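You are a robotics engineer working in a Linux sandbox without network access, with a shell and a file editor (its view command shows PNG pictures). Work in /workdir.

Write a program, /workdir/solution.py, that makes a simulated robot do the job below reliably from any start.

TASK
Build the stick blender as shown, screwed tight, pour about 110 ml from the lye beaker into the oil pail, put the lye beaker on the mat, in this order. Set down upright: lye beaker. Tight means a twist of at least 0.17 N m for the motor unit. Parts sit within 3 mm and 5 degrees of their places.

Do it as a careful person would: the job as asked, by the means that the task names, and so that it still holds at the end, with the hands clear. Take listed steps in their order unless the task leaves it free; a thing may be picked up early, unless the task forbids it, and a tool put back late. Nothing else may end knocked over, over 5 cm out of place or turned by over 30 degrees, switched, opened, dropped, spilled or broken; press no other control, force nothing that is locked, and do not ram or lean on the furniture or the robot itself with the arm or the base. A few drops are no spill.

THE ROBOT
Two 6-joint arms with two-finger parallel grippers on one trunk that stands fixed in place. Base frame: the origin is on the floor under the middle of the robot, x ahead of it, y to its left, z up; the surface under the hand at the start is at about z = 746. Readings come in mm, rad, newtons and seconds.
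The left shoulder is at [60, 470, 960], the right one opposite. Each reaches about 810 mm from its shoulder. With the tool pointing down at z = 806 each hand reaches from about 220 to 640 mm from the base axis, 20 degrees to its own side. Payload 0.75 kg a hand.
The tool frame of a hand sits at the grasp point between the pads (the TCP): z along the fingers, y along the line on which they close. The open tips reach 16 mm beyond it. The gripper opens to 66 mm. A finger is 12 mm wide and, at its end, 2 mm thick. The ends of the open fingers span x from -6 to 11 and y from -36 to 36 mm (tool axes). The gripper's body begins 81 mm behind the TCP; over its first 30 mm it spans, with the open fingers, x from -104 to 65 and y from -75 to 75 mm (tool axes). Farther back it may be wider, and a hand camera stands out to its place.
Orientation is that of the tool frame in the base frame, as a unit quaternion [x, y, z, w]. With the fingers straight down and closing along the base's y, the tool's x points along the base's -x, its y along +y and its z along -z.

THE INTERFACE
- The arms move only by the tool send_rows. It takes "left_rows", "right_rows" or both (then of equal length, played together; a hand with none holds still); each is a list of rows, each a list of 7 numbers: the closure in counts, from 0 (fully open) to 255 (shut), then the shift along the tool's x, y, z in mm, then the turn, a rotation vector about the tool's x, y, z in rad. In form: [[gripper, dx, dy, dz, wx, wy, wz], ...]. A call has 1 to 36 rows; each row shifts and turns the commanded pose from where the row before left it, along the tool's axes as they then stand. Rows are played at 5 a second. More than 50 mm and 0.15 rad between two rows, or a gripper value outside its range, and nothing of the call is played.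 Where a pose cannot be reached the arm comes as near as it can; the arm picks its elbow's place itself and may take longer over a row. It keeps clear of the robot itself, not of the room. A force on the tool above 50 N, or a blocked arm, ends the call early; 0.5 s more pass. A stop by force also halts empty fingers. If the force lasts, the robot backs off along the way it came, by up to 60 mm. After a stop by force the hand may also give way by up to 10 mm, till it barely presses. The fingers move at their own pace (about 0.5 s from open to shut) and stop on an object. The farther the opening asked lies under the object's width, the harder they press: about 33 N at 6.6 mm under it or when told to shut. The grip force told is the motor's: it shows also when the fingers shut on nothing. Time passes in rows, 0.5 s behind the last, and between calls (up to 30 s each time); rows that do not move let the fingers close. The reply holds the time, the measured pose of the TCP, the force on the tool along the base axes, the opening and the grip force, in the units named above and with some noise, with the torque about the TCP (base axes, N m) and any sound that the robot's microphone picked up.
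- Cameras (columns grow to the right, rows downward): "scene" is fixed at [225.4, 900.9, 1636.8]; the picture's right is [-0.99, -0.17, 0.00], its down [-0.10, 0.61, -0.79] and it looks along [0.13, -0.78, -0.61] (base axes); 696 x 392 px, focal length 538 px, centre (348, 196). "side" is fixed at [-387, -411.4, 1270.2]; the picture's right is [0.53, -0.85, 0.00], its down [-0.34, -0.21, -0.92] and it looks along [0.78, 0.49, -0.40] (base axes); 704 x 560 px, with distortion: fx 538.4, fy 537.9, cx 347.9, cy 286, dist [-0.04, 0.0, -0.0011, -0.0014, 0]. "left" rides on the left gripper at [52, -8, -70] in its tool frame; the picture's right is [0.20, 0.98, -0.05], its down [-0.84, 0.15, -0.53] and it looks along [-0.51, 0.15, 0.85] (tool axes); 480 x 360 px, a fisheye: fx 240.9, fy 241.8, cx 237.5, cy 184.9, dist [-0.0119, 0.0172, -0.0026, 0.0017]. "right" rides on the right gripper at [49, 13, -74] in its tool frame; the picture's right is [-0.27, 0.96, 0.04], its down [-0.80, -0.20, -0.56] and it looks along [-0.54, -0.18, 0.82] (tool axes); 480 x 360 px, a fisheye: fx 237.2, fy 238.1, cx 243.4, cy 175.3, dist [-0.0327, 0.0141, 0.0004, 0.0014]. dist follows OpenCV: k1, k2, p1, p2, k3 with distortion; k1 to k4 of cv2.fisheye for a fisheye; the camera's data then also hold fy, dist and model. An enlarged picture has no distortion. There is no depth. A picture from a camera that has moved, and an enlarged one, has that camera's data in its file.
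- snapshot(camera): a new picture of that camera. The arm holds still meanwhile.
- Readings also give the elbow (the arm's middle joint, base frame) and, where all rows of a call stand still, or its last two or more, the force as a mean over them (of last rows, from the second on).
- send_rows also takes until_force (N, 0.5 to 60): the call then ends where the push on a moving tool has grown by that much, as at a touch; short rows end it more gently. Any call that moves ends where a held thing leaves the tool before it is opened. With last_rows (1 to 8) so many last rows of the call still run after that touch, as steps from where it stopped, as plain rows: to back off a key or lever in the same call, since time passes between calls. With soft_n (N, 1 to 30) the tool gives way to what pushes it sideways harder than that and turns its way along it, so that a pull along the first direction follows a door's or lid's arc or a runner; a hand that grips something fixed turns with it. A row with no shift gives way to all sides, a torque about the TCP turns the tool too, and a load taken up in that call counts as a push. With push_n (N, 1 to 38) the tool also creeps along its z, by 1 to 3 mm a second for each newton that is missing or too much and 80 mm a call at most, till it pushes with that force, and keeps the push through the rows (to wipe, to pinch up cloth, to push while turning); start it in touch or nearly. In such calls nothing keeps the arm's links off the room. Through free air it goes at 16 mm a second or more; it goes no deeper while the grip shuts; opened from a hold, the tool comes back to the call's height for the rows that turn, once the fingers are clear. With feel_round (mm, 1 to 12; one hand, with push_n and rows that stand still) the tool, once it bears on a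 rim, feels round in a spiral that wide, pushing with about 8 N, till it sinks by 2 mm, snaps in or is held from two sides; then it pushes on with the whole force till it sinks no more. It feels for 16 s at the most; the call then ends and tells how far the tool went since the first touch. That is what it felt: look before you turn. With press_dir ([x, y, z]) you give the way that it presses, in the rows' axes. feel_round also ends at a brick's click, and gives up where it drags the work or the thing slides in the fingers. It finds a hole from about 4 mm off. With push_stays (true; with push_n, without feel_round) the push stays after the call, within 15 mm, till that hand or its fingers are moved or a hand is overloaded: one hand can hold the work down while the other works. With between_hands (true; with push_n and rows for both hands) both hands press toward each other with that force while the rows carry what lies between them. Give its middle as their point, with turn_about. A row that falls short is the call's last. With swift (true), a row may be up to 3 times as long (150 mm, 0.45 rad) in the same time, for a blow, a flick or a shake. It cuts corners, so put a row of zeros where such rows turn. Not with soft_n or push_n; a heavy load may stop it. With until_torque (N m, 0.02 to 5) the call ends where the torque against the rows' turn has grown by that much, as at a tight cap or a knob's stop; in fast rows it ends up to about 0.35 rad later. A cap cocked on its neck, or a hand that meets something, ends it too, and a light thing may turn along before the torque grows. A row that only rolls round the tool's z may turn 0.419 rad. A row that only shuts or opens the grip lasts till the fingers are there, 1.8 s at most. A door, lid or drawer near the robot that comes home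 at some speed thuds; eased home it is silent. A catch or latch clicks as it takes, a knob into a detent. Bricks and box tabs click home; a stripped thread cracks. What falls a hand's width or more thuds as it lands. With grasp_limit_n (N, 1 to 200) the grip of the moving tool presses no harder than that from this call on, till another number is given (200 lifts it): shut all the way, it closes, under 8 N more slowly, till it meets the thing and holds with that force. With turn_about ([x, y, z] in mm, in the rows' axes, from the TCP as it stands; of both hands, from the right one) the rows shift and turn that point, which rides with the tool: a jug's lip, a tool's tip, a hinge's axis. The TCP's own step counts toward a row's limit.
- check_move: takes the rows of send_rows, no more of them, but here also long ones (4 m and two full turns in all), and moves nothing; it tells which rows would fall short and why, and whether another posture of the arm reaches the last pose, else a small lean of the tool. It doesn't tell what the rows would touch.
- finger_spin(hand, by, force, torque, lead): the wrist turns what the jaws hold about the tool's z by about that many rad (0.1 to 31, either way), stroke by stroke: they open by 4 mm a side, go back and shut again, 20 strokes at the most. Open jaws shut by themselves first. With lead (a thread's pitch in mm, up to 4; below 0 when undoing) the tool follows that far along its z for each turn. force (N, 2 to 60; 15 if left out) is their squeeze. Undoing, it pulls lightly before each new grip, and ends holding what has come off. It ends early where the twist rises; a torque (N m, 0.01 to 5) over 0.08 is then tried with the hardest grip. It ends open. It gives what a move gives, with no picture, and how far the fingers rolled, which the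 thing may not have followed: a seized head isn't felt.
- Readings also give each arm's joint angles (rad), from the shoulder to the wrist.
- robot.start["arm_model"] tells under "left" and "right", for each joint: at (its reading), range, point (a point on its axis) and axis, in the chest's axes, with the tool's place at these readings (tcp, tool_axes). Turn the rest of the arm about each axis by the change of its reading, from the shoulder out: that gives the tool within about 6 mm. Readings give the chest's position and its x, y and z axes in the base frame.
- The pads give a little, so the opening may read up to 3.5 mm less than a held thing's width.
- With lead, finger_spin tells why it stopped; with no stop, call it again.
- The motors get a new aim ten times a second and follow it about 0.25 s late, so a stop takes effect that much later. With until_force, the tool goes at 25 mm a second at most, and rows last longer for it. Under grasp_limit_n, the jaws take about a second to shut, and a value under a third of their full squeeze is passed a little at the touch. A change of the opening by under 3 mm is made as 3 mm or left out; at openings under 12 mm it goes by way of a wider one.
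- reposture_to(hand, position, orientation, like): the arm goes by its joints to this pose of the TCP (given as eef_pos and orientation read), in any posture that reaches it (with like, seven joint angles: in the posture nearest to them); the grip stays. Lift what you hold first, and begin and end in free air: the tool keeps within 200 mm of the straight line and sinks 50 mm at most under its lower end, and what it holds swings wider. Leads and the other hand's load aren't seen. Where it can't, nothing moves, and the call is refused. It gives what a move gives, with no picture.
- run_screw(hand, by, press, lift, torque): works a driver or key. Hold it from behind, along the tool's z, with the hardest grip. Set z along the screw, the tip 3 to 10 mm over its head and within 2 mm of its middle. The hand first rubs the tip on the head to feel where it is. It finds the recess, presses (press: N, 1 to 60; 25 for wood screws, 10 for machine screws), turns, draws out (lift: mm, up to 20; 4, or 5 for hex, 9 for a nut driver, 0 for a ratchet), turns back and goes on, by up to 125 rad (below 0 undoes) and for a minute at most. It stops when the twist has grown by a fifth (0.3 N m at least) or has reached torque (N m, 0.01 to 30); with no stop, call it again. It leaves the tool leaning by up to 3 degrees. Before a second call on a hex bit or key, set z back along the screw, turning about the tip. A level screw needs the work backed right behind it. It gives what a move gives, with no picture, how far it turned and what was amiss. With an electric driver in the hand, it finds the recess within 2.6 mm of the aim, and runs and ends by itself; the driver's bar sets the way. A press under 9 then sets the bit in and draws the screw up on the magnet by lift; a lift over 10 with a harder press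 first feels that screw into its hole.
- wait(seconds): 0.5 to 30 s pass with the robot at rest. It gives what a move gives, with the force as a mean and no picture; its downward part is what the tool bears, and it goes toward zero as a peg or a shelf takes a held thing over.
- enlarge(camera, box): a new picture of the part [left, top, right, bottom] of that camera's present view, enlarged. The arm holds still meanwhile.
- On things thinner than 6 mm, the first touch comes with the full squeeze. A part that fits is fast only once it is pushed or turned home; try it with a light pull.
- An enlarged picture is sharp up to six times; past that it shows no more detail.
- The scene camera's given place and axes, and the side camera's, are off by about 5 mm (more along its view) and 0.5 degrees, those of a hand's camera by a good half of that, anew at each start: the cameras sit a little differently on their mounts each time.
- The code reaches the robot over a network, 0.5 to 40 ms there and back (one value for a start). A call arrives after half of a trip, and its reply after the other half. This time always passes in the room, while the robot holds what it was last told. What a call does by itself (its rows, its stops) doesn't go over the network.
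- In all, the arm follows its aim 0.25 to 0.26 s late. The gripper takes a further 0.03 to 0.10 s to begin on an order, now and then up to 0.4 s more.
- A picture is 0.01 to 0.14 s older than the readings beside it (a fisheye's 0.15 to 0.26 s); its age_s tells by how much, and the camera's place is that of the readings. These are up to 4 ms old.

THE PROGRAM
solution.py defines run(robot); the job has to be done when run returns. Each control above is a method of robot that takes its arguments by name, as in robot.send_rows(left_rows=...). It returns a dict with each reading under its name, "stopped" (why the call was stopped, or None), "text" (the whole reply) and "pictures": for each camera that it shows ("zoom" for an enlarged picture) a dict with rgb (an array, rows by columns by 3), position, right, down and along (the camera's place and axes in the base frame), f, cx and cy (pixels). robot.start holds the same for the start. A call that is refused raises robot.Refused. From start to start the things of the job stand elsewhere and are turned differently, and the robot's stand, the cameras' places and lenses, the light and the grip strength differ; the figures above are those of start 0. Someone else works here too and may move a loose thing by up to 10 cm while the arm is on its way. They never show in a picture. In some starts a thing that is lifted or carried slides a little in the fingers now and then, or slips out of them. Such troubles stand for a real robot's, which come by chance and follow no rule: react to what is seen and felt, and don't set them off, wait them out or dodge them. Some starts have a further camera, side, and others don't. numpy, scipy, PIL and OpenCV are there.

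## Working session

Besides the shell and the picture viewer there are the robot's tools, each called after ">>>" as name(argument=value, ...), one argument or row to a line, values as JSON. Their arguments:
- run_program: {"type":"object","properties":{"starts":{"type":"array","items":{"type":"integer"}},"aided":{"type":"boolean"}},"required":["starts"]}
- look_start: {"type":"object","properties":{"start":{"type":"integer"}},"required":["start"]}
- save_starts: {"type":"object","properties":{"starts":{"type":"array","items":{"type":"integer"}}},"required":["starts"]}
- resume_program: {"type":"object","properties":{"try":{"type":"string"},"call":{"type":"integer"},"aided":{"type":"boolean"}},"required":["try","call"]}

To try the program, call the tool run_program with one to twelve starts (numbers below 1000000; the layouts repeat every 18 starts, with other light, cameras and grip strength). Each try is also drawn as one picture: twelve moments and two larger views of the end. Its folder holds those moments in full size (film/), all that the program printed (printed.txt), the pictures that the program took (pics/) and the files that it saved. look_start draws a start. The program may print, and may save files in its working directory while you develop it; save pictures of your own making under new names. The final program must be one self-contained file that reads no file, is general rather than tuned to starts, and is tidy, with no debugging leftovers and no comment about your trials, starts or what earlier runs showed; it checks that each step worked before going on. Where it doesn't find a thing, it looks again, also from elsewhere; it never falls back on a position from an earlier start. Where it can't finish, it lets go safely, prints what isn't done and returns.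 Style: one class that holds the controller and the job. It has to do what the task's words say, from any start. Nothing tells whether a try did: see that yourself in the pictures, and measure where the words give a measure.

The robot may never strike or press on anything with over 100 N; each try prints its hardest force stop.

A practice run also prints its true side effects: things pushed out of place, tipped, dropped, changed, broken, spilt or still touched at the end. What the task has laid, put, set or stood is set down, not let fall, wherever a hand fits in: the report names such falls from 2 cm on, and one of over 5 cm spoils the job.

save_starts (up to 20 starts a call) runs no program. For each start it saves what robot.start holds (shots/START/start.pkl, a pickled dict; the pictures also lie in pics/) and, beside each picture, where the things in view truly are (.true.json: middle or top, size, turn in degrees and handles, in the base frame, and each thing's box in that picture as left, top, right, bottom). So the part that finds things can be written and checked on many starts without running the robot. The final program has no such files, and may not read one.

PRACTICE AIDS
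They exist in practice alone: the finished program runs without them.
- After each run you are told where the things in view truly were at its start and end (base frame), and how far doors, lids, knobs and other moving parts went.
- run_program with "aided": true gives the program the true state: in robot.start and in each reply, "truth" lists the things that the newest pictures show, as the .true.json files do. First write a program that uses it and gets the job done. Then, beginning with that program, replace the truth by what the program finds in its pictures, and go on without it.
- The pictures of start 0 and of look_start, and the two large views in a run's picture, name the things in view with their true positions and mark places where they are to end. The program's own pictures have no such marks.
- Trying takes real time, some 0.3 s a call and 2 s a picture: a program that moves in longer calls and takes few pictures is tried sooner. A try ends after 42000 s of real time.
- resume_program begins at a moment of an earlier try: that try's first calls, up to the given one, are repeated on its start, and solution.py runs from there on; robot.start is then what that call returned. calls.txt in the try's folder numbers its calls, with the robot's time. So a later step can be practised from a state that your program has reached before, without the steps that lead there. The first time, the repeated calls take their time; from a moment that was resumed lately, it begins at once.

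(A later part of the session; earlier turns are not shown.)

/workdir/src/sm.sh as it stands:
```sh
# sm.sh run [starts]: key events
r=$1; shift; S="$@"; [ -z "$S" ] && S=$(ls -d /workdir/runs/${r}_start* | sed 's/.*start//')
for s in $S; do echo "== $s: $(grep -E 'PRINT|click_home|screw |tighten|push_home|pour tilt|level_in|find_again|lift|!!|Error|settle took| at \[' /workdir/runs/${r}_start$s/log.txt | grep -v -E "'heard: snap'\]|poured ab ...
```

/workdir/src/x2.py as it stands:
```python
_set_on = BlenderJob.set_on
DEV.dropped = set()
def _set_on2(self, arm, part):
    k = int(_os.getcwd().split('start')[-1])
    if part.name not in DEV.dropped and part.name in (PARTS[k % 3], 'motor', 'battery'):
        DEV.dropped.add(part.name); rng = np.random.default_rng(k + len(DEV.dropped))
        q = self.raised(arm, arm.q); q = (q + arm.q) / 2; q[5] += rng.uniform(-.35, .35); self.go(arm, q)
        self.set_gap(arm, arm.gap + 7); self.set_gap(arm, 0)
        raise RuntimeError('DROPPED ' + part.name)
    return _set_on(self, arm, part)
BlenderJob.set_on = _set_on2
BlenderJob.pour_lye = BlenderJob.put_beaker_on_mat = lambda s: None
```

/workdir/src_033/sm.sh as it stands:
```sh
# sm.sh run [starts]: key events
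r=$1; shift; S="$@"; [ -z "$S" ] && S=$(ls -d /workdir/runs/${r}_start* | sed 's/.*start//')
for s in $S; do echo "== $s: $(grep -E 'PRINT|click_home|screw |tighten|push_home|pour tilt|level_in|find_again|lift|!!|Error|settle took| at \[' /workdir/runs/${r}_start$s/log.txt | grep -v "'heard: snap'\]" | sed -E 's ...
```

>>> run_program(
  starts=[63,64,65,66,67,68],
  aided=true,
)

```text
start 63: the program ran to its end; ended at 705 s after 683 calls; force stops 0; side effects: sb beater on the floor; picture: runs/040_start63/film.png
truly, at the start (base frame, mm): beater rod middle [340.0, 188.0, 810.0], turned -169.0 degrees; blender shaft middle [628.0, 298.0, 808.0], turned 31.0 degrees; drive coupling middle [519.0, 48.0, 751.0], turned 96.0 degrees; motor unit middle [403.0, 74.0, 767.0], turned -172.0 degrees; battery pack middle [349.0, -34.0, 764.0], turned 53.0 degrees; lye beaker middle [371.0, -383.0, 789.0], turned 128.0 degrees; oil pail middle [385.0, -212.0, 790.0], turned 67.0 degrees; mat top [477.0, -415.0, 745.0], turned -94.0 degrees
truly, at the end (base frame, mm): beater rod middle [613.0, 217.0, 11.0], turned -102.0 degrees; blender shaft middle [628.0, 298.0, 808.0], turned 31.0 degrees; drive coupling middle [519.0, 48.0, 751.0], turned 96.0 degrees; motor unit middle [403.0, 74.0, 767.0], turned -172.0 degrees; battery pack middle [349.0, -34.0, 764.0], turned 53.0 degrees; lye beaker middle [371.0, -383.0, 789.0], turned 128.0 degrees; oil pail middle [385.0, -212.0, 790.0], turned 67.0 degrees; mat top [477.0, -415.0, 745.0], turned -94.0 degrees

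start 64: the program ran to its end; ended at 935 s after 760 calls; force stops 0; side effects: none; picture: runs/040_start64/film.png
truly, at the start (base frame, mm): beater rod middle [535.0, 19.0, 818.0], turned 11.0 degrees; blender shaft middle [347.0, 346.0, 815.0], turned -179.0 degrees; drive coupling middle [296.0, 68.0, 758.0], turned 47.0 degrees; motor unit middle [445.0, 463.0, 774.0], turned -63.0 degrees; battery pack middle [434.0, 187.0, 771.0], turned -54.0 degrees; lye beaker middle [298.0, -99.0, 796.0], turned 30.0 degrees; oil pail middle [478.0, -100.0, 796.0], turned -125.0 degrees; mat top [430.0, -313.0, 752.0], turned -94.0 degrees
truly, at the end (base frame, mm): beater rod middle [435.0, 38.0, 840.0], turned -28.0 degrees; blender shaft middle [435.0, 38.0, 830.0], turned -146.0 degrees; drive coupling middle [435.0, 38.0, 910.0], turned 25.0 degrees; motor unit middle [435.0, 38.0, 944.0], turned -6.0 degrees; battery pack middle [482.0, 149.0, 774.0], turned -129.0 degrees; lye beaker middle [298.0, -99.0, 796.0], turned 30.0 degrees; oil pail middle [478.0, -100.0, 796.0], turned -125.0 degrees; mat top [430.0, -313.0, 752.0], turned -94.0 degrees

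start 65: the program ran to its end; ended at 390 s after 290 calls; force stops 0; side effects: none; picture: runs/040_start65/film.png
truly, at the start (base frame, mm): beater rod middle [504.0, 420.0, 816.0], turned 82.0 degrees; blender shaft middle [491.0, 278.0, 813.0], turned -104.0 degrees; drive coupling middle [295.0, 260.0, 754.0], turned 180.0 degrees; motor unit middle [400.0, 219.0, 771.0], turned 98.0 degrees; battery pack middle [642.0, 480.0, 768.0], turned 176.0 degrees; lye beaker middle [372.0, -131.0, 791.0], turned -179.0 degrees; oil pail middle [598.0, -34.0, 791.0], turned -172.0 degrees; mat top [567.0, -206.0, 747.0], turned -83.0 degrees
truly, at the end (base frame, mm): beater rod middle [507.0, 139.0, 840.0], turned 164.0 degrees; blender shaft middle [507.0, 139.0, 829.0], turned -123.0 degrees; drive coupling middle [373.0, 123.0, 753.0], turned -118.0 degrees; motor unit middle [400.0, 219.0, 771.0], turned 98.0 degrees; battery pack middle [642.0, 480.0, 768.0], turned 176.0 degrees; lye beaker middle [372.0, -131.0, 791.0], turned -179.0 degrees; oil pail middle [598.0, -34.0, 791.0], turned -172.0 degrees; mat top [567.0, -206.0, 747.0], turned -83.0 degrees

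start 66: the program ran to its end; ended at 750 s after 700 calls; force stops 0; side effects: none; picture: runs/040_start66/film.png
truly, at the start (base frame, mm): beater rod middle [455.0, 211.0, 820.0], turned -151.0 degrees; blender shaft middle [365.0, 121.0, 817.0], turned -27.0 degrees; drive coupling middle [307.0, 42.0, 760.0], turned 15.0 degrees; motor unit middle [371.0, 300.0, 776.0], turned 166.0 degrees; battery pack middle [533.0, 170.0, 773.0], turned 161.0 degrees; lye beaker middle [605.0, -109.0, 798.0], turned -132.0 degrees; oil pail middle [388.0, -94.0, 798.0], turned -160.0 degrees; mat top [564.0, -322.0, 753.0], turned -83.0 degrees
truly, at the end (base frame, mm): beater rod middle [639.0, 180.0, 760.0], turned 5.0 degrees; blender shaft middle [365.0, 121.0, 817.0], turned -27.0 degrees; drive coupling middle [307.0, 42.0, 760.0], turned 15.0 degrees; motor unit middle [371.0, 300.0, 776.0], turned 166.0 degrees; battery pack middle [532.0, 170.0, 773.0], turned 161.0 degrees; lye beaker middle [605.0, -109.0, 798.0], turned -132.0 degrees; oil pail middle [388.0, -94.0, 798.0], turned -160.0 degrees; mat top [564.0, -322.0, 753.0], turned -83.0 degrees

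start 67: the program ran to its end; ended at 976 s after 769 calls; force stops 0; side effects: none; picture: runs/040_start67/film.png
truly, at the start (base frame, mm): beater rod middle [546.0, 289.0, 807.0], turned 113.0 degrees; blender shaft middle [454.0, 259.0, 804.0], turned -55.0 degrees; drive coupling middle [347.0, 21.0, 746.0], turned -26.0 degrees; motor unit middle [565.0, -9.0, 763.0], turned -103.0 degrees; battery pack middle [276.0, 49.0, 760.0], turned 70.0 degrees; lye beaker middle [286.0, -332.0, 784.0], turned -173.0 degrees; oil pail middle [380.0, -131.0, 784.0], turned -8.0 degrees; mat top [427.0, -317.0, 740.0], turned -95.0 degrees
truly, at the end (base frame, mm): beater rod middle [436.0, 34.0, 830.0], turned 126.0 degrees; blender shaft middle [435.0, 34.0, 819.0], turned 3.0 degrees; drive coupling middle [436.0, 34.0, 901.0], turned -15.0 degrees; motor unit middle [435.0, 34.0, 935.0], turned 64.0 degrees; battery pack middle [237.0, 39.0, 763.0], turned 97.0 degrees; lye beaker middle [286.0, -332.0, 784.0], turned -173.0 degrees; oil pail middle [380.0, -131.0, 784.0], turned -8.0 degrees; mat top [427.0, -317.0, 740.0], turned -95.0 degrees

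start 68: the program ran to its end; ended at 430 s after 315 calls; force stops 0; side effects: none; picture: runs/040_start68/film.png
truly, at the start (base frame, mm): beater rod middle [270.0, 454.0, 816.0], turned 175.0 degrees; blender shaft middle [406.0, 525.0, 813.0], turned 83.0 degrees; drive coupling middle [331.0, 481.0, 757.0], turned -30.0 degrees; motor unit middle [297.0, 326.0, 773.0], turned -55.0 degrees; battery pack middle [411.0, 415.0, 770.0], turned 110.0 degrees; lye beaker middle [352.0, -39.0, 795.0], turned -94.0 degrees; oil pail middle [554.0, 76.0, 795.0], turned 6.0 degrees; mat top [567.0, -91.0, 750.0], turned -75.0 degrees
truly, at the end (base frame, mm): beater rod middle [459.0, 242.0, 839.0], turned -22.0 degrees; blender shaft middle [460.0, 242.0, 829.0], turned 63.0 degrees; drive coupling middle [440.0, 349.0, 756.0], turned -169.0 degrees; motor unit middle [297.0, 326.0, 773.0], turned -55.0 degrees; battery pack middle [411.0, 415.0, 770.0], turned 110.0 degrees; lye beaker middle [352.0, -39.0, 795.0], turned -94.0 degrees; oil pail middle [554.0, 76.0, 795.0], turned 6.0 degrees; mat top [567.0, -91.0, 750.0], turned -75.0 degrees
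```

```bash
cd /workdir/src && sed -i 's/s\/ \\| true-est.\*\/\/; /s\/ \\| true-est\/\/; s\/ yaw.*\/\/; /; s/poured about|/poured about|_set_on2.\\]|/' sm.sh; W=100 N=20 sh sm.sh 040
```

```text
== 63: 97 beaker 62.1 peak 0.15 020;119 !! send_rows None ['heard: thud'];120 !! send_rows None ['heard: thud, thud, thud'];120 trouble: DROPPED rod;233 trouble: the rod is nowhere to be seen;233 at ['attempt', 'find_lost', 'find_again'];343 trouble: the rod is nowhere to be seen;343 at ['attempt', 'find_lost', 'find_again'];460 trouble: the rod is nowhere to be seen;460 at ['attempt', 'find_lost', 'find_again'];567 trouble: the rod is nowhere to be seen;567 at ['attempt', 'find_lost', 'find_again'];682 trouble: the rod is nowhere to be seen;682 at ['attempt', 'find_lost', 'find_again'];683 not done: mount the rod, mount the shaft, mount the coupling, mount the motor, mount the battery;
== 64: 91 beaker 62.1 peak 0.15 020;180 trouble: DROPPED shaft;188 trouble: something holds the left arm back;188 at ['attempt', 'free_hands', 'put_aside', 'set_down', '_settle2', 'settle'];204 find_again shaft [289.8 244.7 66. ] tilt 0.0 [0.1 -0.9 0. ] tilt 0;343 click True 23 at [-0.8 -0.3 0.3] ;376 !! send_rows None ['heard: thud'];377 trouble: DROPPED motor;392 find_again motor [462.4 472.4 25.4] tilt 90.0 [-0.2 -1.7 -0.4] tilt 90;612 screw 0.12 left ((5), 26.0) 076;638 settle took 11;696 screw 0.58 right (3, 13.0) 079;735 !! send_rows None ['heard: thud'];736 trouble: DROPPED battery;753 find_again battery [482.7 150.8 25.4] tilt 90.0 [0.1 -0.4 -0.4] tilt 90;755 trouble: the battery cannot be taken;755 at ['attempt', 'mount', 'pick'];756 trouble: the battery cannot be taken;756 at ['attempt', 'mount', 'pick'];757 trouble: the battery cannot be taken;
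== 65: 93 beaker 62.1 peak 0.18 020;268 !! send_rows None ['heard: thud'];269 trouble: DROPPED coupling;284 find_again coupling [374.5 122. 9.6] tilt 90.0 [0.8 0.5 -0.6] tilt 90;285 trouble: the coupling cannot be taken;285 at ['attempt', 'mount', 'pick'];286 trouble: the coupling cannot be taken;286 at ['attempt', 'mount', 'pick'];287 trouble: the coupling cannot be taken;287 at ['attempt', 'mount', 'pick'];288 trouble: the coupling cannot be taken;288 at ['attempt', 'mount', 'pick'];289 trouble: the coupling cannot be taken;289 at ['attempt', 'mount', 'pick'];290 not done: mount the coupling, mount the motor, mount the battery, pour the lye, put the beaker o;
== 66: 96 beaker 62.2 peak 0.24 020;122 !! send_rows None ['heard: thud'];123 trouble: DROPPED rod;237 trouble: the rod is nowhere to be seen;237 at ['attempt', 'find_lost', 'find_again'];342 trouble: the rod is nowhere to be seen;342 at ['attempt', 'find_lost', 'find_again'];456 trouble: the rod is nowhere to be seen;456 at ['attempt', 'find_lost', 'find_again'];565 find_again rod [471.3 633.4 9.2] tilt 94.7 [166.9 -454.3 0.8] tilt 95;677 find_again rod [240.9 604.4 9.4] tilt 94.7 [397.3 -425.3 0.6] tilt 95;696 find_again rod [189.8 438.4 9.7] tilt 94.7 [448.4 -259.3 0.3] tilt 95;696 trouble: the rod cannot be taken;696 at ['attempt', 'mount', 'lay_ready', 'pick'];699 trouble: the rod cannot be taken;699 at ['attempt', 'mount', 'pick'];700 not done: mount the rod, mount the shaft, mount the coupling, mount the motor, mount the battery;
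== 67: 89 beaker 62.1 peak 0.09 020;175 trouble: DROPPED shaft;190 find_again shaft [470.3 267.5 67.1] tilt 0.0 [-0.1 0.7 -0.1] tilt 0;330 click True 30 at [-0.1 -1.1 1.5] ;374 lift W 9.7 ;376 !! send_rows None ['heard: thud'];377 trouble: DROPPED motor;392 find_again motor [572.9 -134.1 25.9] tilt 90.0 [-1.2 -1.4 0.1] tilt 90;414 lift W 9.9 ;626 screw 0.16 right ((9), 26.0) 078;707 screw 0.57 right (3, 13.0) 081;747 trouble: DROPPED battery;763 find_again battery [234.6 39.8 25.9] tilt 90.0 [-0.2 -1.8 0.1] tilt 90;764 trouble: the battery cannot be taken;764 at ['attempt', 'mount', 'pick'];765 trouble: the battery cannot be taken;765 at ['attempt', 'mount', 'pick'];766 trouble: the battery cannot be taken;766 at ['attempt', 'mount', 'pick'];767 trouble: the battery cannot be taken;
== 68: 92 beaker 61.7 peak 0.18 020;268 find_again coupling [330. 389.9 9.4] tilt 0.0 [-1.6 -0.5 0.6] tilt 0;292 !! send_rows None ['heard: thud'];293 trouble: DROPPED coupling;309 find_again coupling [435. 349.4 9. ] tilt 90.0 [-0.6 0.7 -0. ] tilt 90;310 trouble: the coupling cannot be taken;310 at ['attempt', 'mount', 'pick'];311 trouble: the coupling cannot be taken;311 at ['attempt', 'mount', 'pick'];312 trouble: the coupling cannot be taken;312 at ['attempt', 'mount', 'pick'];313 trouble: the coupling cannot be taken;313 at ['attempt', 'mount', 'pick'];314 trouble: the coupling cannot be taken;314 at ['attempt', 'mount', 'pick'];315 not done: mount the coupling, mount the motor, mount the battery, pour the lye, put the beaker o;
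```

```bash
cd /workdir/src && wc -l p*.py hooks.py x2.py && cat p1_geo.py
```

```text
   192 p1_geo.py
   242 p2_vis.py
   403 p3_ctl.py
   457 p4_see.py
   593 p5_job.py
   114 hooks.py
    12 x2.py
  2013 total
"""Builds the stick blender in its jig, pours lye into the oil pail and sets the beaker on the mat.

The arms and cameras are first calibrated against the things on the table. Each thing is then found,
followed and checked by fitting its outline to the edges in several pictures.

Lengths are in mm, angles in rad, forces in N. Poses are 4 x 4 matrices, and most helpers take whole
stacks of them. The world frame is the robot's base frame, raised to the table top.
"""
import itertools
from functools import partial
from types import SimpleNamespace as Record

import cv2
import numpy as np
from numpy.linalg import inv, norm
from scipy.sparse.csgraph import dijkstra
from scipy.spatial.transform import Rotation

# ---------------------------------------------------------------------------------------- geometry

X, Y, Z = 0, 1, 2
UP = np.array([0.0, 0.0, 1.0])
IDENTITY = np.eye(4)


def unit(vectors):
    return vectors / (norm(vectors, axis=-1, keepdims=True) + 1e-12)


def turn(axis, angle):
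    i, j = (axis + 1) % 3, (axis + 2) % 3
    pose = np.zeros(np.shape(angle) + (4, 4)) + IDENTITY
    pose[..., i, i] = pose[..., j, j] = np.cos(angle)
    pose[..., j, i] = np.sin(angle)
    pose[..., i, j] = -np.sin(angle)
    return pose


def shift(offset):
    pose = np.zeros(np.shape(offset)[:-1] + (4, 4)) + IDENTITY
    pose[..., :3, 3] = offset
    return pose


def step_pose(step):
    """The pose of a step, which is a shift followed by a rotation vector."""
    pose = shift(step[..., :3])
    pose[..., :3, :3] = Rotation.from_rotvec(step[..., 3:]).as_matrix()
    return pose


def step_between(start, end):
    """The step from one pose to another, in the axes of the first."""
    change = inv(start) @ end
    return np.concatenate([change[..., :3, 3], Rotation.from_matrix(change[..., :3, :3]).as_rotvec()], -1)


def poses_between(start, end, shares):
    return start @ step_pose(np.outer(shares, step_between(start, end)))


def apply(pose, points):
    """The points (n x 3) of a frame as seen from outside it."""
    return points @ np.swapaxes(pose[..., :3, :3], -1, -2) + pose[..., None, :3, 3]


def place(pose):
    return pose[..., :3, 3]


def heading(azimuth, pitch, roll=0.0):
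    """A tool that points along the azimuth and down by the pitch; with no roll its camera is below it."""
    return turn(Z, azimuth) @ turn(Y, np.pi / 2 + pitch) @ turn(Z, roll)


def grid(*axes):
    """All combinations of the values, as one array for each axis."""
    return [values.ravel() for values in np.meshgrid(*axes, indexing="ij")]


def spoke(angle):
    return np.stack([np.cos(angle), np.sin(angle), 0 * angle], -1)


def balls_apart(centres, radii, others, other_radii):
    """The least distance between two sets of balls."""
    squares = (centres ** 2).sum(-1)[..., None] + (others ** 2).sum(-1)[..., None, :] - 2 * centres @ np.swapaxes(others, -1, -2)
    return (np.sqrt(abs(squares)) - radii[:, None] - other_radii).min((-1, -2))


def unknown(spread, expected=0.0):
    """Numbers to be estimated, with what is expected of them beforehand."""
    spread = np.array(spread, float)
    return Record(value=expected + 0 * spread, expected=expected + 0 * spread, spread=spread)


# --------------------------------------------------------------------------------------- the robot

SHOULDERS = {"left": np.array([60.0, 470.0, 960.0]), "right": np.array([60.0, -470.0, 960.0])}
UPPER_ARM, FOREARM, HAND, ELBOW_KINK = 305.85, 300.0, 199.7, 0.19595
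JOINT_AXES = [Z, Y, Y, Z, Y, Z]
JOINT_LOW = np.array([-1.75, -1.1, 0.55, -2.9, -1.72, -2.9])
JOINT_HIGH = np.array([1.75, 1.19, 2.8, 2.9, 1.95, 2.9])
LINK_WEIGHTS = [(1, 7.85, [0, 0, 199]), (2, 7.36, [0, 0, 180]), (5, 7.36, [-15, 0, -115])]
SOFTNESS = np.array([5, 3.7, 1.6, 12, 8, 10]) * 1e-3  # how far a joint trails its aim, per N m
FRICTION = np.array([3.5, 11.5, 7, 3, 4, 4.5]) * 1e-3  # how far it trails by friction
LOADED_FRICTION = np.array([0, 1.2, 0, 0, 0, 0]) * 1e-3  # the same, per N m
EASY_LIFT = 9.9  # N m: a shoulder cannot raise much more than this
OPENING = 66.0
PAD = np.array([3.0, 0.0, 9.5])  # the middle of the flat pads, in the tool frame
FINGERTIP = np.array([3.0, 0.0, 16.0])
PLATFORM = np.array([[-400, -700, 790], [181, 700, 836]])  # two corners, in the base frame


def body_balls():
    """Balls that cover an arm: link, centre in that link's frame, radius, and the jaw that carries them."""
    balls = [(0, 0, 0, -95, 75, 0)]
    balls += [(1, -0.2 * z, 0, z, 42, 0) for z in range(0, 300, 48)]
    balls += [(2, 0, 0, z, 48 if z < 100 else 36, 0) for z in range(0, 301, 43)]
    balls += [(4, 0, 0, z, 33, 0) for z in (35, 70)]
    balls += [(5, x, y, -81, 20, 0) for x in (-12, 12) for y in (-62, -31, 0, 31, 62)]
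    balls += [(5, -42, 0, -120, 28, 0), (5, -82, 0, -124, 33, 0), (5, 53, 0, -79, 22, 0)]
    finger = [(4.5, 3, 14.5, 5), (6, 4, 7, 5), (0, 4, 7, 5), (2, 6, -2, 9), (6, 10, -15, 9), (-4, 10, -15, 9),
              (7, 14, -31, 12), (-7, 14, -31, 12), (15, 16, -51, 15), (-11, 16, -51, 15)]
    balls += [(5, x, y * jaw, z, radius, jaw) for jaw in (-1, 1) for x, y, z, radius in finger]
    balls = np.array(balls, float)
    return Record(link=balls[:, 0].astype(int), centre=balls[:, 1:4], radius=balls[:, 4], jaw=balls[:, 5])


BODY = body_balls()


def link_frames(q):
    """The frames of the six links, seen from the shoulder; the last is the tool's."""
    frames = [turn(Z, q[..., 0])]
    frames.append(frames[-1] @ turn(Y, q[..., 1] + ELBOW_KINK))
    frames.append(frames[-1] @ shift(UP * UPPER_ARM) @ turn(Y, q[..., 2] - ELBOW_KINK))
    frames.append(frames[-1] @ shift(UP * FOREARM) @ turn(Z, q[..., 3]))
    frames.append(frames[-1] @ turn(Y, q[..., 4]))
    frames.append(frames[-1] @ shift(UP * HAND) @ turn(Z, q[..., 5]))
    return np.stack(frames, -3)


def tool_frame(q):
    return link_frames(q)[..., 5, :, :]


def joints_for(tool, bend):
    """The joints that give a tool frame, with the wrist bent to the side of bend; NaN out of reach."""
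    x, y, z = np.moveaxis(place(tool) - HAND * tool[..., :3, Z], -1, 0)
    cosine = (x * x + y * y + z * z - UPPER_ARM ** 2 - FOREARM ** 2) / (2 * UPPER_ARM * FOREARM)
    elbow = np.arccos(np.where(abs(cosine) < 1, cosine, np.nan))
    waist = np.arctan2(y, x)
    lean = np.arctan2(np.hypot(x, y), z) - np.arctan2(FOREARM * np.sin(elbow), UPPER_ARM + FOREARM * cosine)
    wrist = turn(Y, -lean - elbow) @ turn(Z, -waist) @ tool
    return np.stack([waist, lean - ELBOW_KINK, elbow + ELBOW_KINK,
                     np.arctan2(bend * wrist[..., Y, Z], bend * wrist[..., X, Z]),
                     bend * np.arccos(np.clip(wrist[..., Z, Z], -1, 1)),
                     np.arctan2(bend * wrist[..., Z, Y], -bend * wrist[..., Z, X])], -1)


def joint_axes(frames):
    return np.stack([frames[..., joint, :3, axis] for joint, axis in enumerate(JOINT_AXES)], -2)


def torques(frames, force, link=5, point=(0, 0, 0)):
    """What a force on a point of a link puts on the joints, in N m."""
    levers = apply(frames[..., link, :, :], np.array([point])) - place(frames)
    moments = levers @ np.cross(np.eye(3), force)
    return (joint_axes(frames) * moments).sum(-1) * (np.arange(6) <= link) / 1000


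def weight_torques(q, load):
    frames = link_frames(q)
    return sum(torques(frames, -UP * weight, link, point) for link, weight, point in LINK_WEIGHTS + [(5, load, PAD)])


def read_joints(reply, hand):
    """The joints of a reply, refined by its finer reading of the TCP."""
    mirror = -np.sign(SHOULDERS[hand][Y])
    q = np.delete(reply[hand + "_joint angles"], 2) * [mirror, 1, 1, mirror, 1, mirror]
    frames = link_frames(q)
    rates = np.cross(joint_axes(frames), place(frames[5]) - place(frames))
    miss = reply[hand + "_eef_pos"] - SHOULDERS[hand] - place(frames[5])
    return q + np.linalg.solve(rates @ rates.T + 250 ** 2 * np.eye(6), rates @ miss)


def strain(q):
    """How awkward a posture is: small in mid-range, infinite past a limit or with the wrist straight."""
    spare = np.concatenate([q - JOINT_LOW, JOINT_HIGH - q, abs(q[..., 4:5]) - 0.3], -1)
    return np.where((spare > 0).all(-1), (np.maximum(1 - spare / 0.35, 0) ** 2).sum(-1), np.inf)
```

```bash
cd /workdir/src && cat p2_vis.py
```

```text
# -------------------------------------------------------------------------------------- the things

RING, WALL = 1, 2  # a corner of a profile shows as a circle; the wall above it shows as a contour


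def shape(profile=(), slab=None):
    """A body of revolution (rows of radius, height, marks) and/or a slab (half width, half depth, height)."""
    profile = np.array(profile, float).reshape(-1, 3)
    corners = np.vstack([profile[:, :2]] + ([] if slab is None else [[np.hypot(*slab[:2]), slab[2]]]))
    return Record(profile=profile, slab=None if slab is None else np.array(slab, float),
                  radius=corners[:, 0].max(), height=corners[:, 1].max())


SHAPES = {
    "pail": shape([(0, 0, 0), (64, 0, WALL), (74, 95.3, RING), (72, 95.3, 0), (62, 3, 0), (0, 3, 0)]),
    "jig": shape([(38, 16, RING | WALL), (38, 26, RING), (33, 26, RING), (31, 16, 0), (21, 16, WALL), (21, 28, 0),
                  (17.5, 28, 0), (16.5, 24, 0), (0, 24, 0)], slab=(64.8, 64.8, 14.6)),
    "mat": shape(slab=(65, 65, 3)),
    "leaflet": shape(slab=(143, 198, 0.5)),
    "shaft": shape([(28, 0, 0), (30, 0, RING | WALL), (30, 18, RING | WALL), (26, 28, WALL), (12.5, 40, RING | WALL),
                    (12.5, 95, RING | WALL), (26, 124, 0), (26, 128, RING), (18, 128, RING | WALL), (18, 138.5, 0),
                    (16.5, 140, RING), (4.5, 140, RING), (4.5, 120, 0)]),
    "motor": shape([(0, 14, 0), (19, 14, 0), (19.5, 0, 0), (27, 0, RING | WALL), (27, 13.5, RING | WALL),
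                    (27, 125, RING), (19.4, 125, RING), (18, 115, 0), (0, 115, 0)]),
    "battery": shape([(0, 0, 0), (17, 0, 0), (17, 10, 0), (27, 10, RING | WALL), (27, 43, 0), (22, 48, RING),
                      (0, 48, 0)]),
    "rod": shape([(0, 0, 0), (16, 0, 0), (16, 3, RING), (6, 3, 0), (4, 9, WALL), (4, 143.5, RING), (2.3, 146, 0),
                  (0, 146, 0)]),
    "coupling": shape([(0, 0, 0), (9.6, 0, RING | WALL), (9.6, 17.5, 0), (7.6, 20, RING), (0, 20, 0)]),
    "beaker": shape([(25.3, 0, RING | WALL), (28, 95.6, RING)]),
}

BEAKER_FLOOR = 1.3
MENISCUS = {"beaker": 0.7, "pail": 2.3}  # how far the still liquid climbs the wall
LIP_HEAD = 1.8  # how high the lye stands over the lip when it stops running
LEAFLET_STANCE = shift(UP * 127) @ turn(Y, -1.025)

# How freely a fit may shift and turn a thing along its own axes.
STANDING = (20, 20, 0, 0, 0, 0)
SQUARE = (20, 20, 0, 0, 0, 0.3)
LYING = (0, 20, 20, 0.3, 0, 0)
LEANING = (20, 20, 20, 0.1, 0.1, 0.1)
HELD = (10, 1.5, 10, 0.015, 0.1, 0)
SEATED = (0.8, 0.8, 2, 0.008, 0.008, 0)
FIXED = (0.3, 0.3, 0.3, 0, 0, 0)


def lying_stance(form, scale):
    """The pose of a body of revolution that lies on its side, with its middle over the origin."""
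    radii, upper = form.profile[:, 0], form.profile[:, 1] > form.height / 2
    foot, top = radii[~upper].max(), radii[upper].max()
    tipped = turn(Y, np.pi / 2 + (foot - top) / form.height)
    return shift(UP * scale * (foot + top) / 2) @ tipped @ shift(-UP * scale * form.height / 2)


def bore(vessel, level):
    """A vessel's inner radius at a level."""
    return 61.7 + 0.108 * level if vessel == "pail" else 24.3 + 0.0284 * level


def volume(vessel, low, high):
    """The ml between two levels in an upright vessel."""
    return np.pi * bore(vessel, (low + high) / 2) ** 2 * (high - low) / 1000


def beaker_keeps(tilt):
    """The ml that stay in the beaker when it is tilted that far."""
    levels, lip = np.arange(BEAKER_FLOOR + 0.5, 95), SHAPES["beaker"].height
    radii = bore("beaker", levels)
    depths = ((lip - levels) * np.cos(tilt)[..., None] + LIP_HEAD) / np.sin(tilt)[..., None]
    chord = np.clip((radii[-1] - depths) / radii, -1, 1)
    return (radii ** 2 * (np.arccos(chord) - chord * np.sqrt(1 - chord ** 2))).sum(-1) / 1000


def outline(form, eye, spacing):
    """Points on the edges that a shape turns to the eye, and the edges' directions, in the shape's frame."""
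    points, directions = [], []

    def add_line(start, end):
        count = max(2, int(norm(end - start) / spacing))
        points.append(start + np.outer((np.arange(count) + 0.5) / count, end - start))
        directions.append(np.tile(unit(end - start), (count, 1)))

    bearing = np.arctan2(eye[Y], eye[X])
    for (radius, z, marks), (next_radius, next_z, _) in zip(form.profile, np.roll(form.profile, -1, 0)):
        if int(marks) & RING:
            angles = bearing + np.linspace(0, 2 * np.pi, max(4, int(2 * np.pi * radius / spacing)), endpoint=False)
            points.append(radius * spoke(angles) + z * UP)
            directions.append(spoke(angles + np.pi / 2))
        if int(marks) & WALL:
            grazing = (radius + (next_radius - radius) / (next_z - z) * (eye[Z] - z)) / (norm(eye[:2]) + 1e-9)
            for side in (-1, 1) if abs(grazing) < 1 else ():
                out = spoke(bearing + side * np.arccos(grazing))
                add_line(radius * out + z * UP, next_radius * out + next_z * UP)
    if form.slab is not None:
        corners = form.slab * [[1, 1, 1], [-1, 1, 1], [-1, -1, 1], [1, -1, 1]]
        for start, end in zip(corners, np.roll(corners, 1, 0)):
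            add_line(start, end)
    points, directions = np.vstack(points), np.vstack(directions)
    shown = ~hides(form, points, eye)
    return points[shown], directions[shown]


def hides(form, points, eye, swell=-0.05):
    """Which of the points a shape hides from the eye; all is given in the shape's frame."""
    rays = unit(eye - points)
    (x, y, z), (dx, dy, dz) = points.T[..., None], rays.T[..., None]
    (radius, low), (next_radius, high) = form.profile[:-1, :2].T, form.profile[1:, :2].T
    high = np.where(high == low, high + 0.05, high)
    slope = (next_radius - radius) / (high - low)
    width = radius + swell + slope * (z - low)
    a, b, c = dx * dx + dy * dy - (slope * dz) ** 2, x * dx + y * dy - width * slope * dz, x * x + y * y - width ** 2
    hidden = np.zeros(len(points), bool)
    with np.errstate(all="ignore"):
        for side in (-1, 1):
            way = (side * np.sqrt(b * b - a * c) - b) / a
            hidden |= ((way > 1.5) & ((z + way * dz - low) * (z + way * dz - high) < 0)).any(1)
        if form.slab is not None:
            faces = np.array([form.slab * [-1, -1, 0] - points, form.slab - points]) / rays
            hidden |= faces.max(0).min(1) > np.maximum(faces.min(0).max(1), 1.5)
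    return hidden


def distance_to(form, points):
    """How far points (in the shape's frame) are from the cylinders and the box that enclose a shape."""
    def beyond(*excess):
        return np.sqrt(sum(np.maximum(part, 0) ** 2 for part in excess)) + np.minimum(np.maximum.reduce(excess), 0)

    x, y, z = np.moveaxis(points, -1, 0)
    across = np.hypot(x, y)
    distances = [beyond(across - max(radius, next_radius), np.maximum(low - z, z - high))
                 for (radius, low, _), (next_radius, high, _) in zip(form.profile, form.profile[1:]) if high > low]
    if form.slab is not None:
        distances.append(beyond(abs(x) - form.slab[X], abs(y) - form.slab[Y], np.maximum(-z, z - form.slab[Z])))
    return np.minimum.reduce(distances)


def behind_balls(points, eye, centres, radii):
    """Which of the points the balls hide from the eye."""
    rays, centres = points - eye, centres - eye
    along = unit(rays) @ centres.T
    inside = (centres ** 2).sum(1) - along ** 2 < radii ** 2
    return (inside & (along > 1.5 * radii) & (along < norm(rays, axis=-1)[..., None])).any(-1)


# ------------------------------------------------------------------------------------ the pictures

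COLOUR_STEP = 0.02  # of the Lab values that a picture keeps
FIELD_LEVELS = 6


def picture_pose(picture):
    pose = shift(picture["position"])
    pose[:3, :3] = Rotation.from_matrix(np.column_stack([picture[axis] for axis in ("right", "down", "along")])).as_matrix()
    return pose


def develop(picture):
    """The colours of an enlarged picture and, from fine to coarse, its fields of edge directions.

    A field holds the doubled angle of the edges' normals as a vector, 127 long at a clear edge.
    """
    colours = cv2.cvtColor(picture["rgb"].astype(np.float32) / 255, cv2.COLOR_RGB2Lab)
    colours = cv2.GaussianBlur(colours, (0, 0), 0.9) * np.float32([1, 1.3, 1.3])
    dx, dy = cv2.Sobel(colours, -1, 1, 0) / 8, cv2.Sobel(colours, -1, 0, 1) / 8
    energy = (dx * dx + dy * dy).sum(2)
    grain = max(0.3, float(np.sqrt(np.median(energy[colours[..., 0] >= np.percentile(colours[..., 0], 30)]))))
    ridge = np.maximum(np.sqrt(energy) - cv2.GaussianBlur(np.sqrt(energy), (0, 0), 3) - grain / 2, 0) ** 2
    sharpness = ridge / (ridge + (grain + 0.15) ** 2) / (energy + 1e-6)
    field = np.dstack([(dx * dx - dy * dy).sum(2), 2 * (dx * dy).sum(2)]) * sharpness[..., None]
    fields = []
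    for level in range(FIELD_LEVELS):
        strong = field * max(2, 1.2 * 2 ** level)
        fields.append((127 * strong / np.sqrt(1 + (strong ** 2).sum(2, keepdims=True))).astype(np.int8))
        field = cv2.pyrDown(field)
    return Record(colours=(colours / COLOUR_STEP).astype(np.int16), fields=fields, grain=grain, focal=picture["f"],
                  centre=np.array([picture["cx"], picture["cy"]]) - 0.5, size=np.array(energy.shape[::-1]))


def project(look, points):
    """The pixels of points that are given in the camera's frame."""
    zoom = look.focal / np.maximum(points[..., Z], 1e-3)
    return np.moveaxis([points[..., X] * zoom + look.centre[0], points[..., Y] * zoom + look.centre[1]], 0, -1)


def in_frame(look, pixels):
    column, row = pixels[..., 0], pixels[..., 1]
    return (column > 3) & (row > 3) & (column < look.size[0] - 4) & (row < look.size[1] - 4)


def edge_normals(look, points, directions):
    along = unit(project(look, points + 0.1 * directions) - project(look, points))
    return along[:, ::-1] * [-1, 1]


def colours_at(look, pixels):
    spots = pixels.reshape(len(pixels), -1, 2).astype(np.float32)
    colours = cv2.remap(look.colours, spots, None, cv2.INTER_LINEAR, borderMode=cv2.BORDER_REPLICATE)
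    return colours.reshape(pixels.shape[:-1] + (3,)) * COLOUR_STEP


def edge_support(look, pixels, normals, blur):
    """From -1 to 1: whether an edge with that normal runs within about blur pixels of each place."""
    level = int(np.clip(np.round(np.log2(blur) + 0.6), 0, FIELD_LEVELS - 1))
    field = look.fields[level]
    column, row = (np.moveaxis(pixels, -1, 0) / 2 ** level + 0.5).astype(int)
    found = field.reshape(-1, 2).take(row * field.shape[1] + column, axis=0, mode="clip")
    nx, ny = normals.T
    return (found[..., 0] * (nx * nx - ny * ny) + found[..., 1] * (2 * nx * ny)) / 127


def nearest_edges(look, pixels, normals, reach):
    """How many pixels along each normal the likeliest edge lies, and how clear it is (0 to 1)."""
    steps = np.arange(-int(2.5 * reach) - 3, int(2.5 * reach) + 4)
    spots = (pixels[:, None, None] + steps[:, None, None] * normals[:, None, None]
             + np.array([-2.0, 0.0, 2.0])[:, None] * (normals[:, ::-1] * [1, -1])[:, None, None])
    strips = colours_at(look, spots)
    across = norm((strips[:, 2:] - strips[:, :-2]).mean(2), axis=2) / 2
    lengthwise = norm(strips[:, 2:-2, 2] - strips[:, 2:-2, 0], axis=2) / 4
    before, middle, after = across[:, :-2], across[:, 1:-1], across[:, 2:]
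    peaks = (middle >= before) & (middle > after) & (middle > 2 * lengthwise)
    clearness = peaks * np.clip(middle / (3 * look.grain) - 0.5, 0, 1)
    best = (np.sqrt(middle) * clearness * np.exp(-0.5 * (steps[2:-2] / reach) ** 2)).argmax(1)
    before, middle, after, clearness = (values[np.arange(len(best)), best] for values in (before, middle, after, clearness))
    return steps[2:-2][best] + np.clip((before - after) / np.minimum(2 * (before + after) - 4 * middle, -1e-6), -0.5, 0.5), clearness


def edge_equations(sight, seen, reach):
    """For each edge point of a sight: how its pixel moves across the edge as the thing shifts and turns in the
    camera's frame, how far it should move, its weight, and how well it lies on an edge (0 to 1)."""
    look = sight.look
    points = apply(seen, sight.points)
    normals = edge_normals(look, points, sight.directions @ seen[:3, :3].T)
    pixels_per_mm = look.focal / points[:, Z]
    reach = np.clip(reach * np.median(pixels_per_mm), 1.2, 25)
    offsets, clearness = nearest_edges(look, project(look, points), normals, reach)
    gradient = np.column_stack([normals, -(normals * points[:, :2]).sum(1) / points[:, Z]]) * pixels_per_mm[:, None]
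    agreement = clearness / (1 + (offsets / (0.7 * reach)) ** 2) ** 2
    variance = 1 + (0.6 * pixels_per_mm) ** 2
    return np.column_stack([gradient, np.cross(points, gradient)]), offsets, agreement / variance, agreement
```

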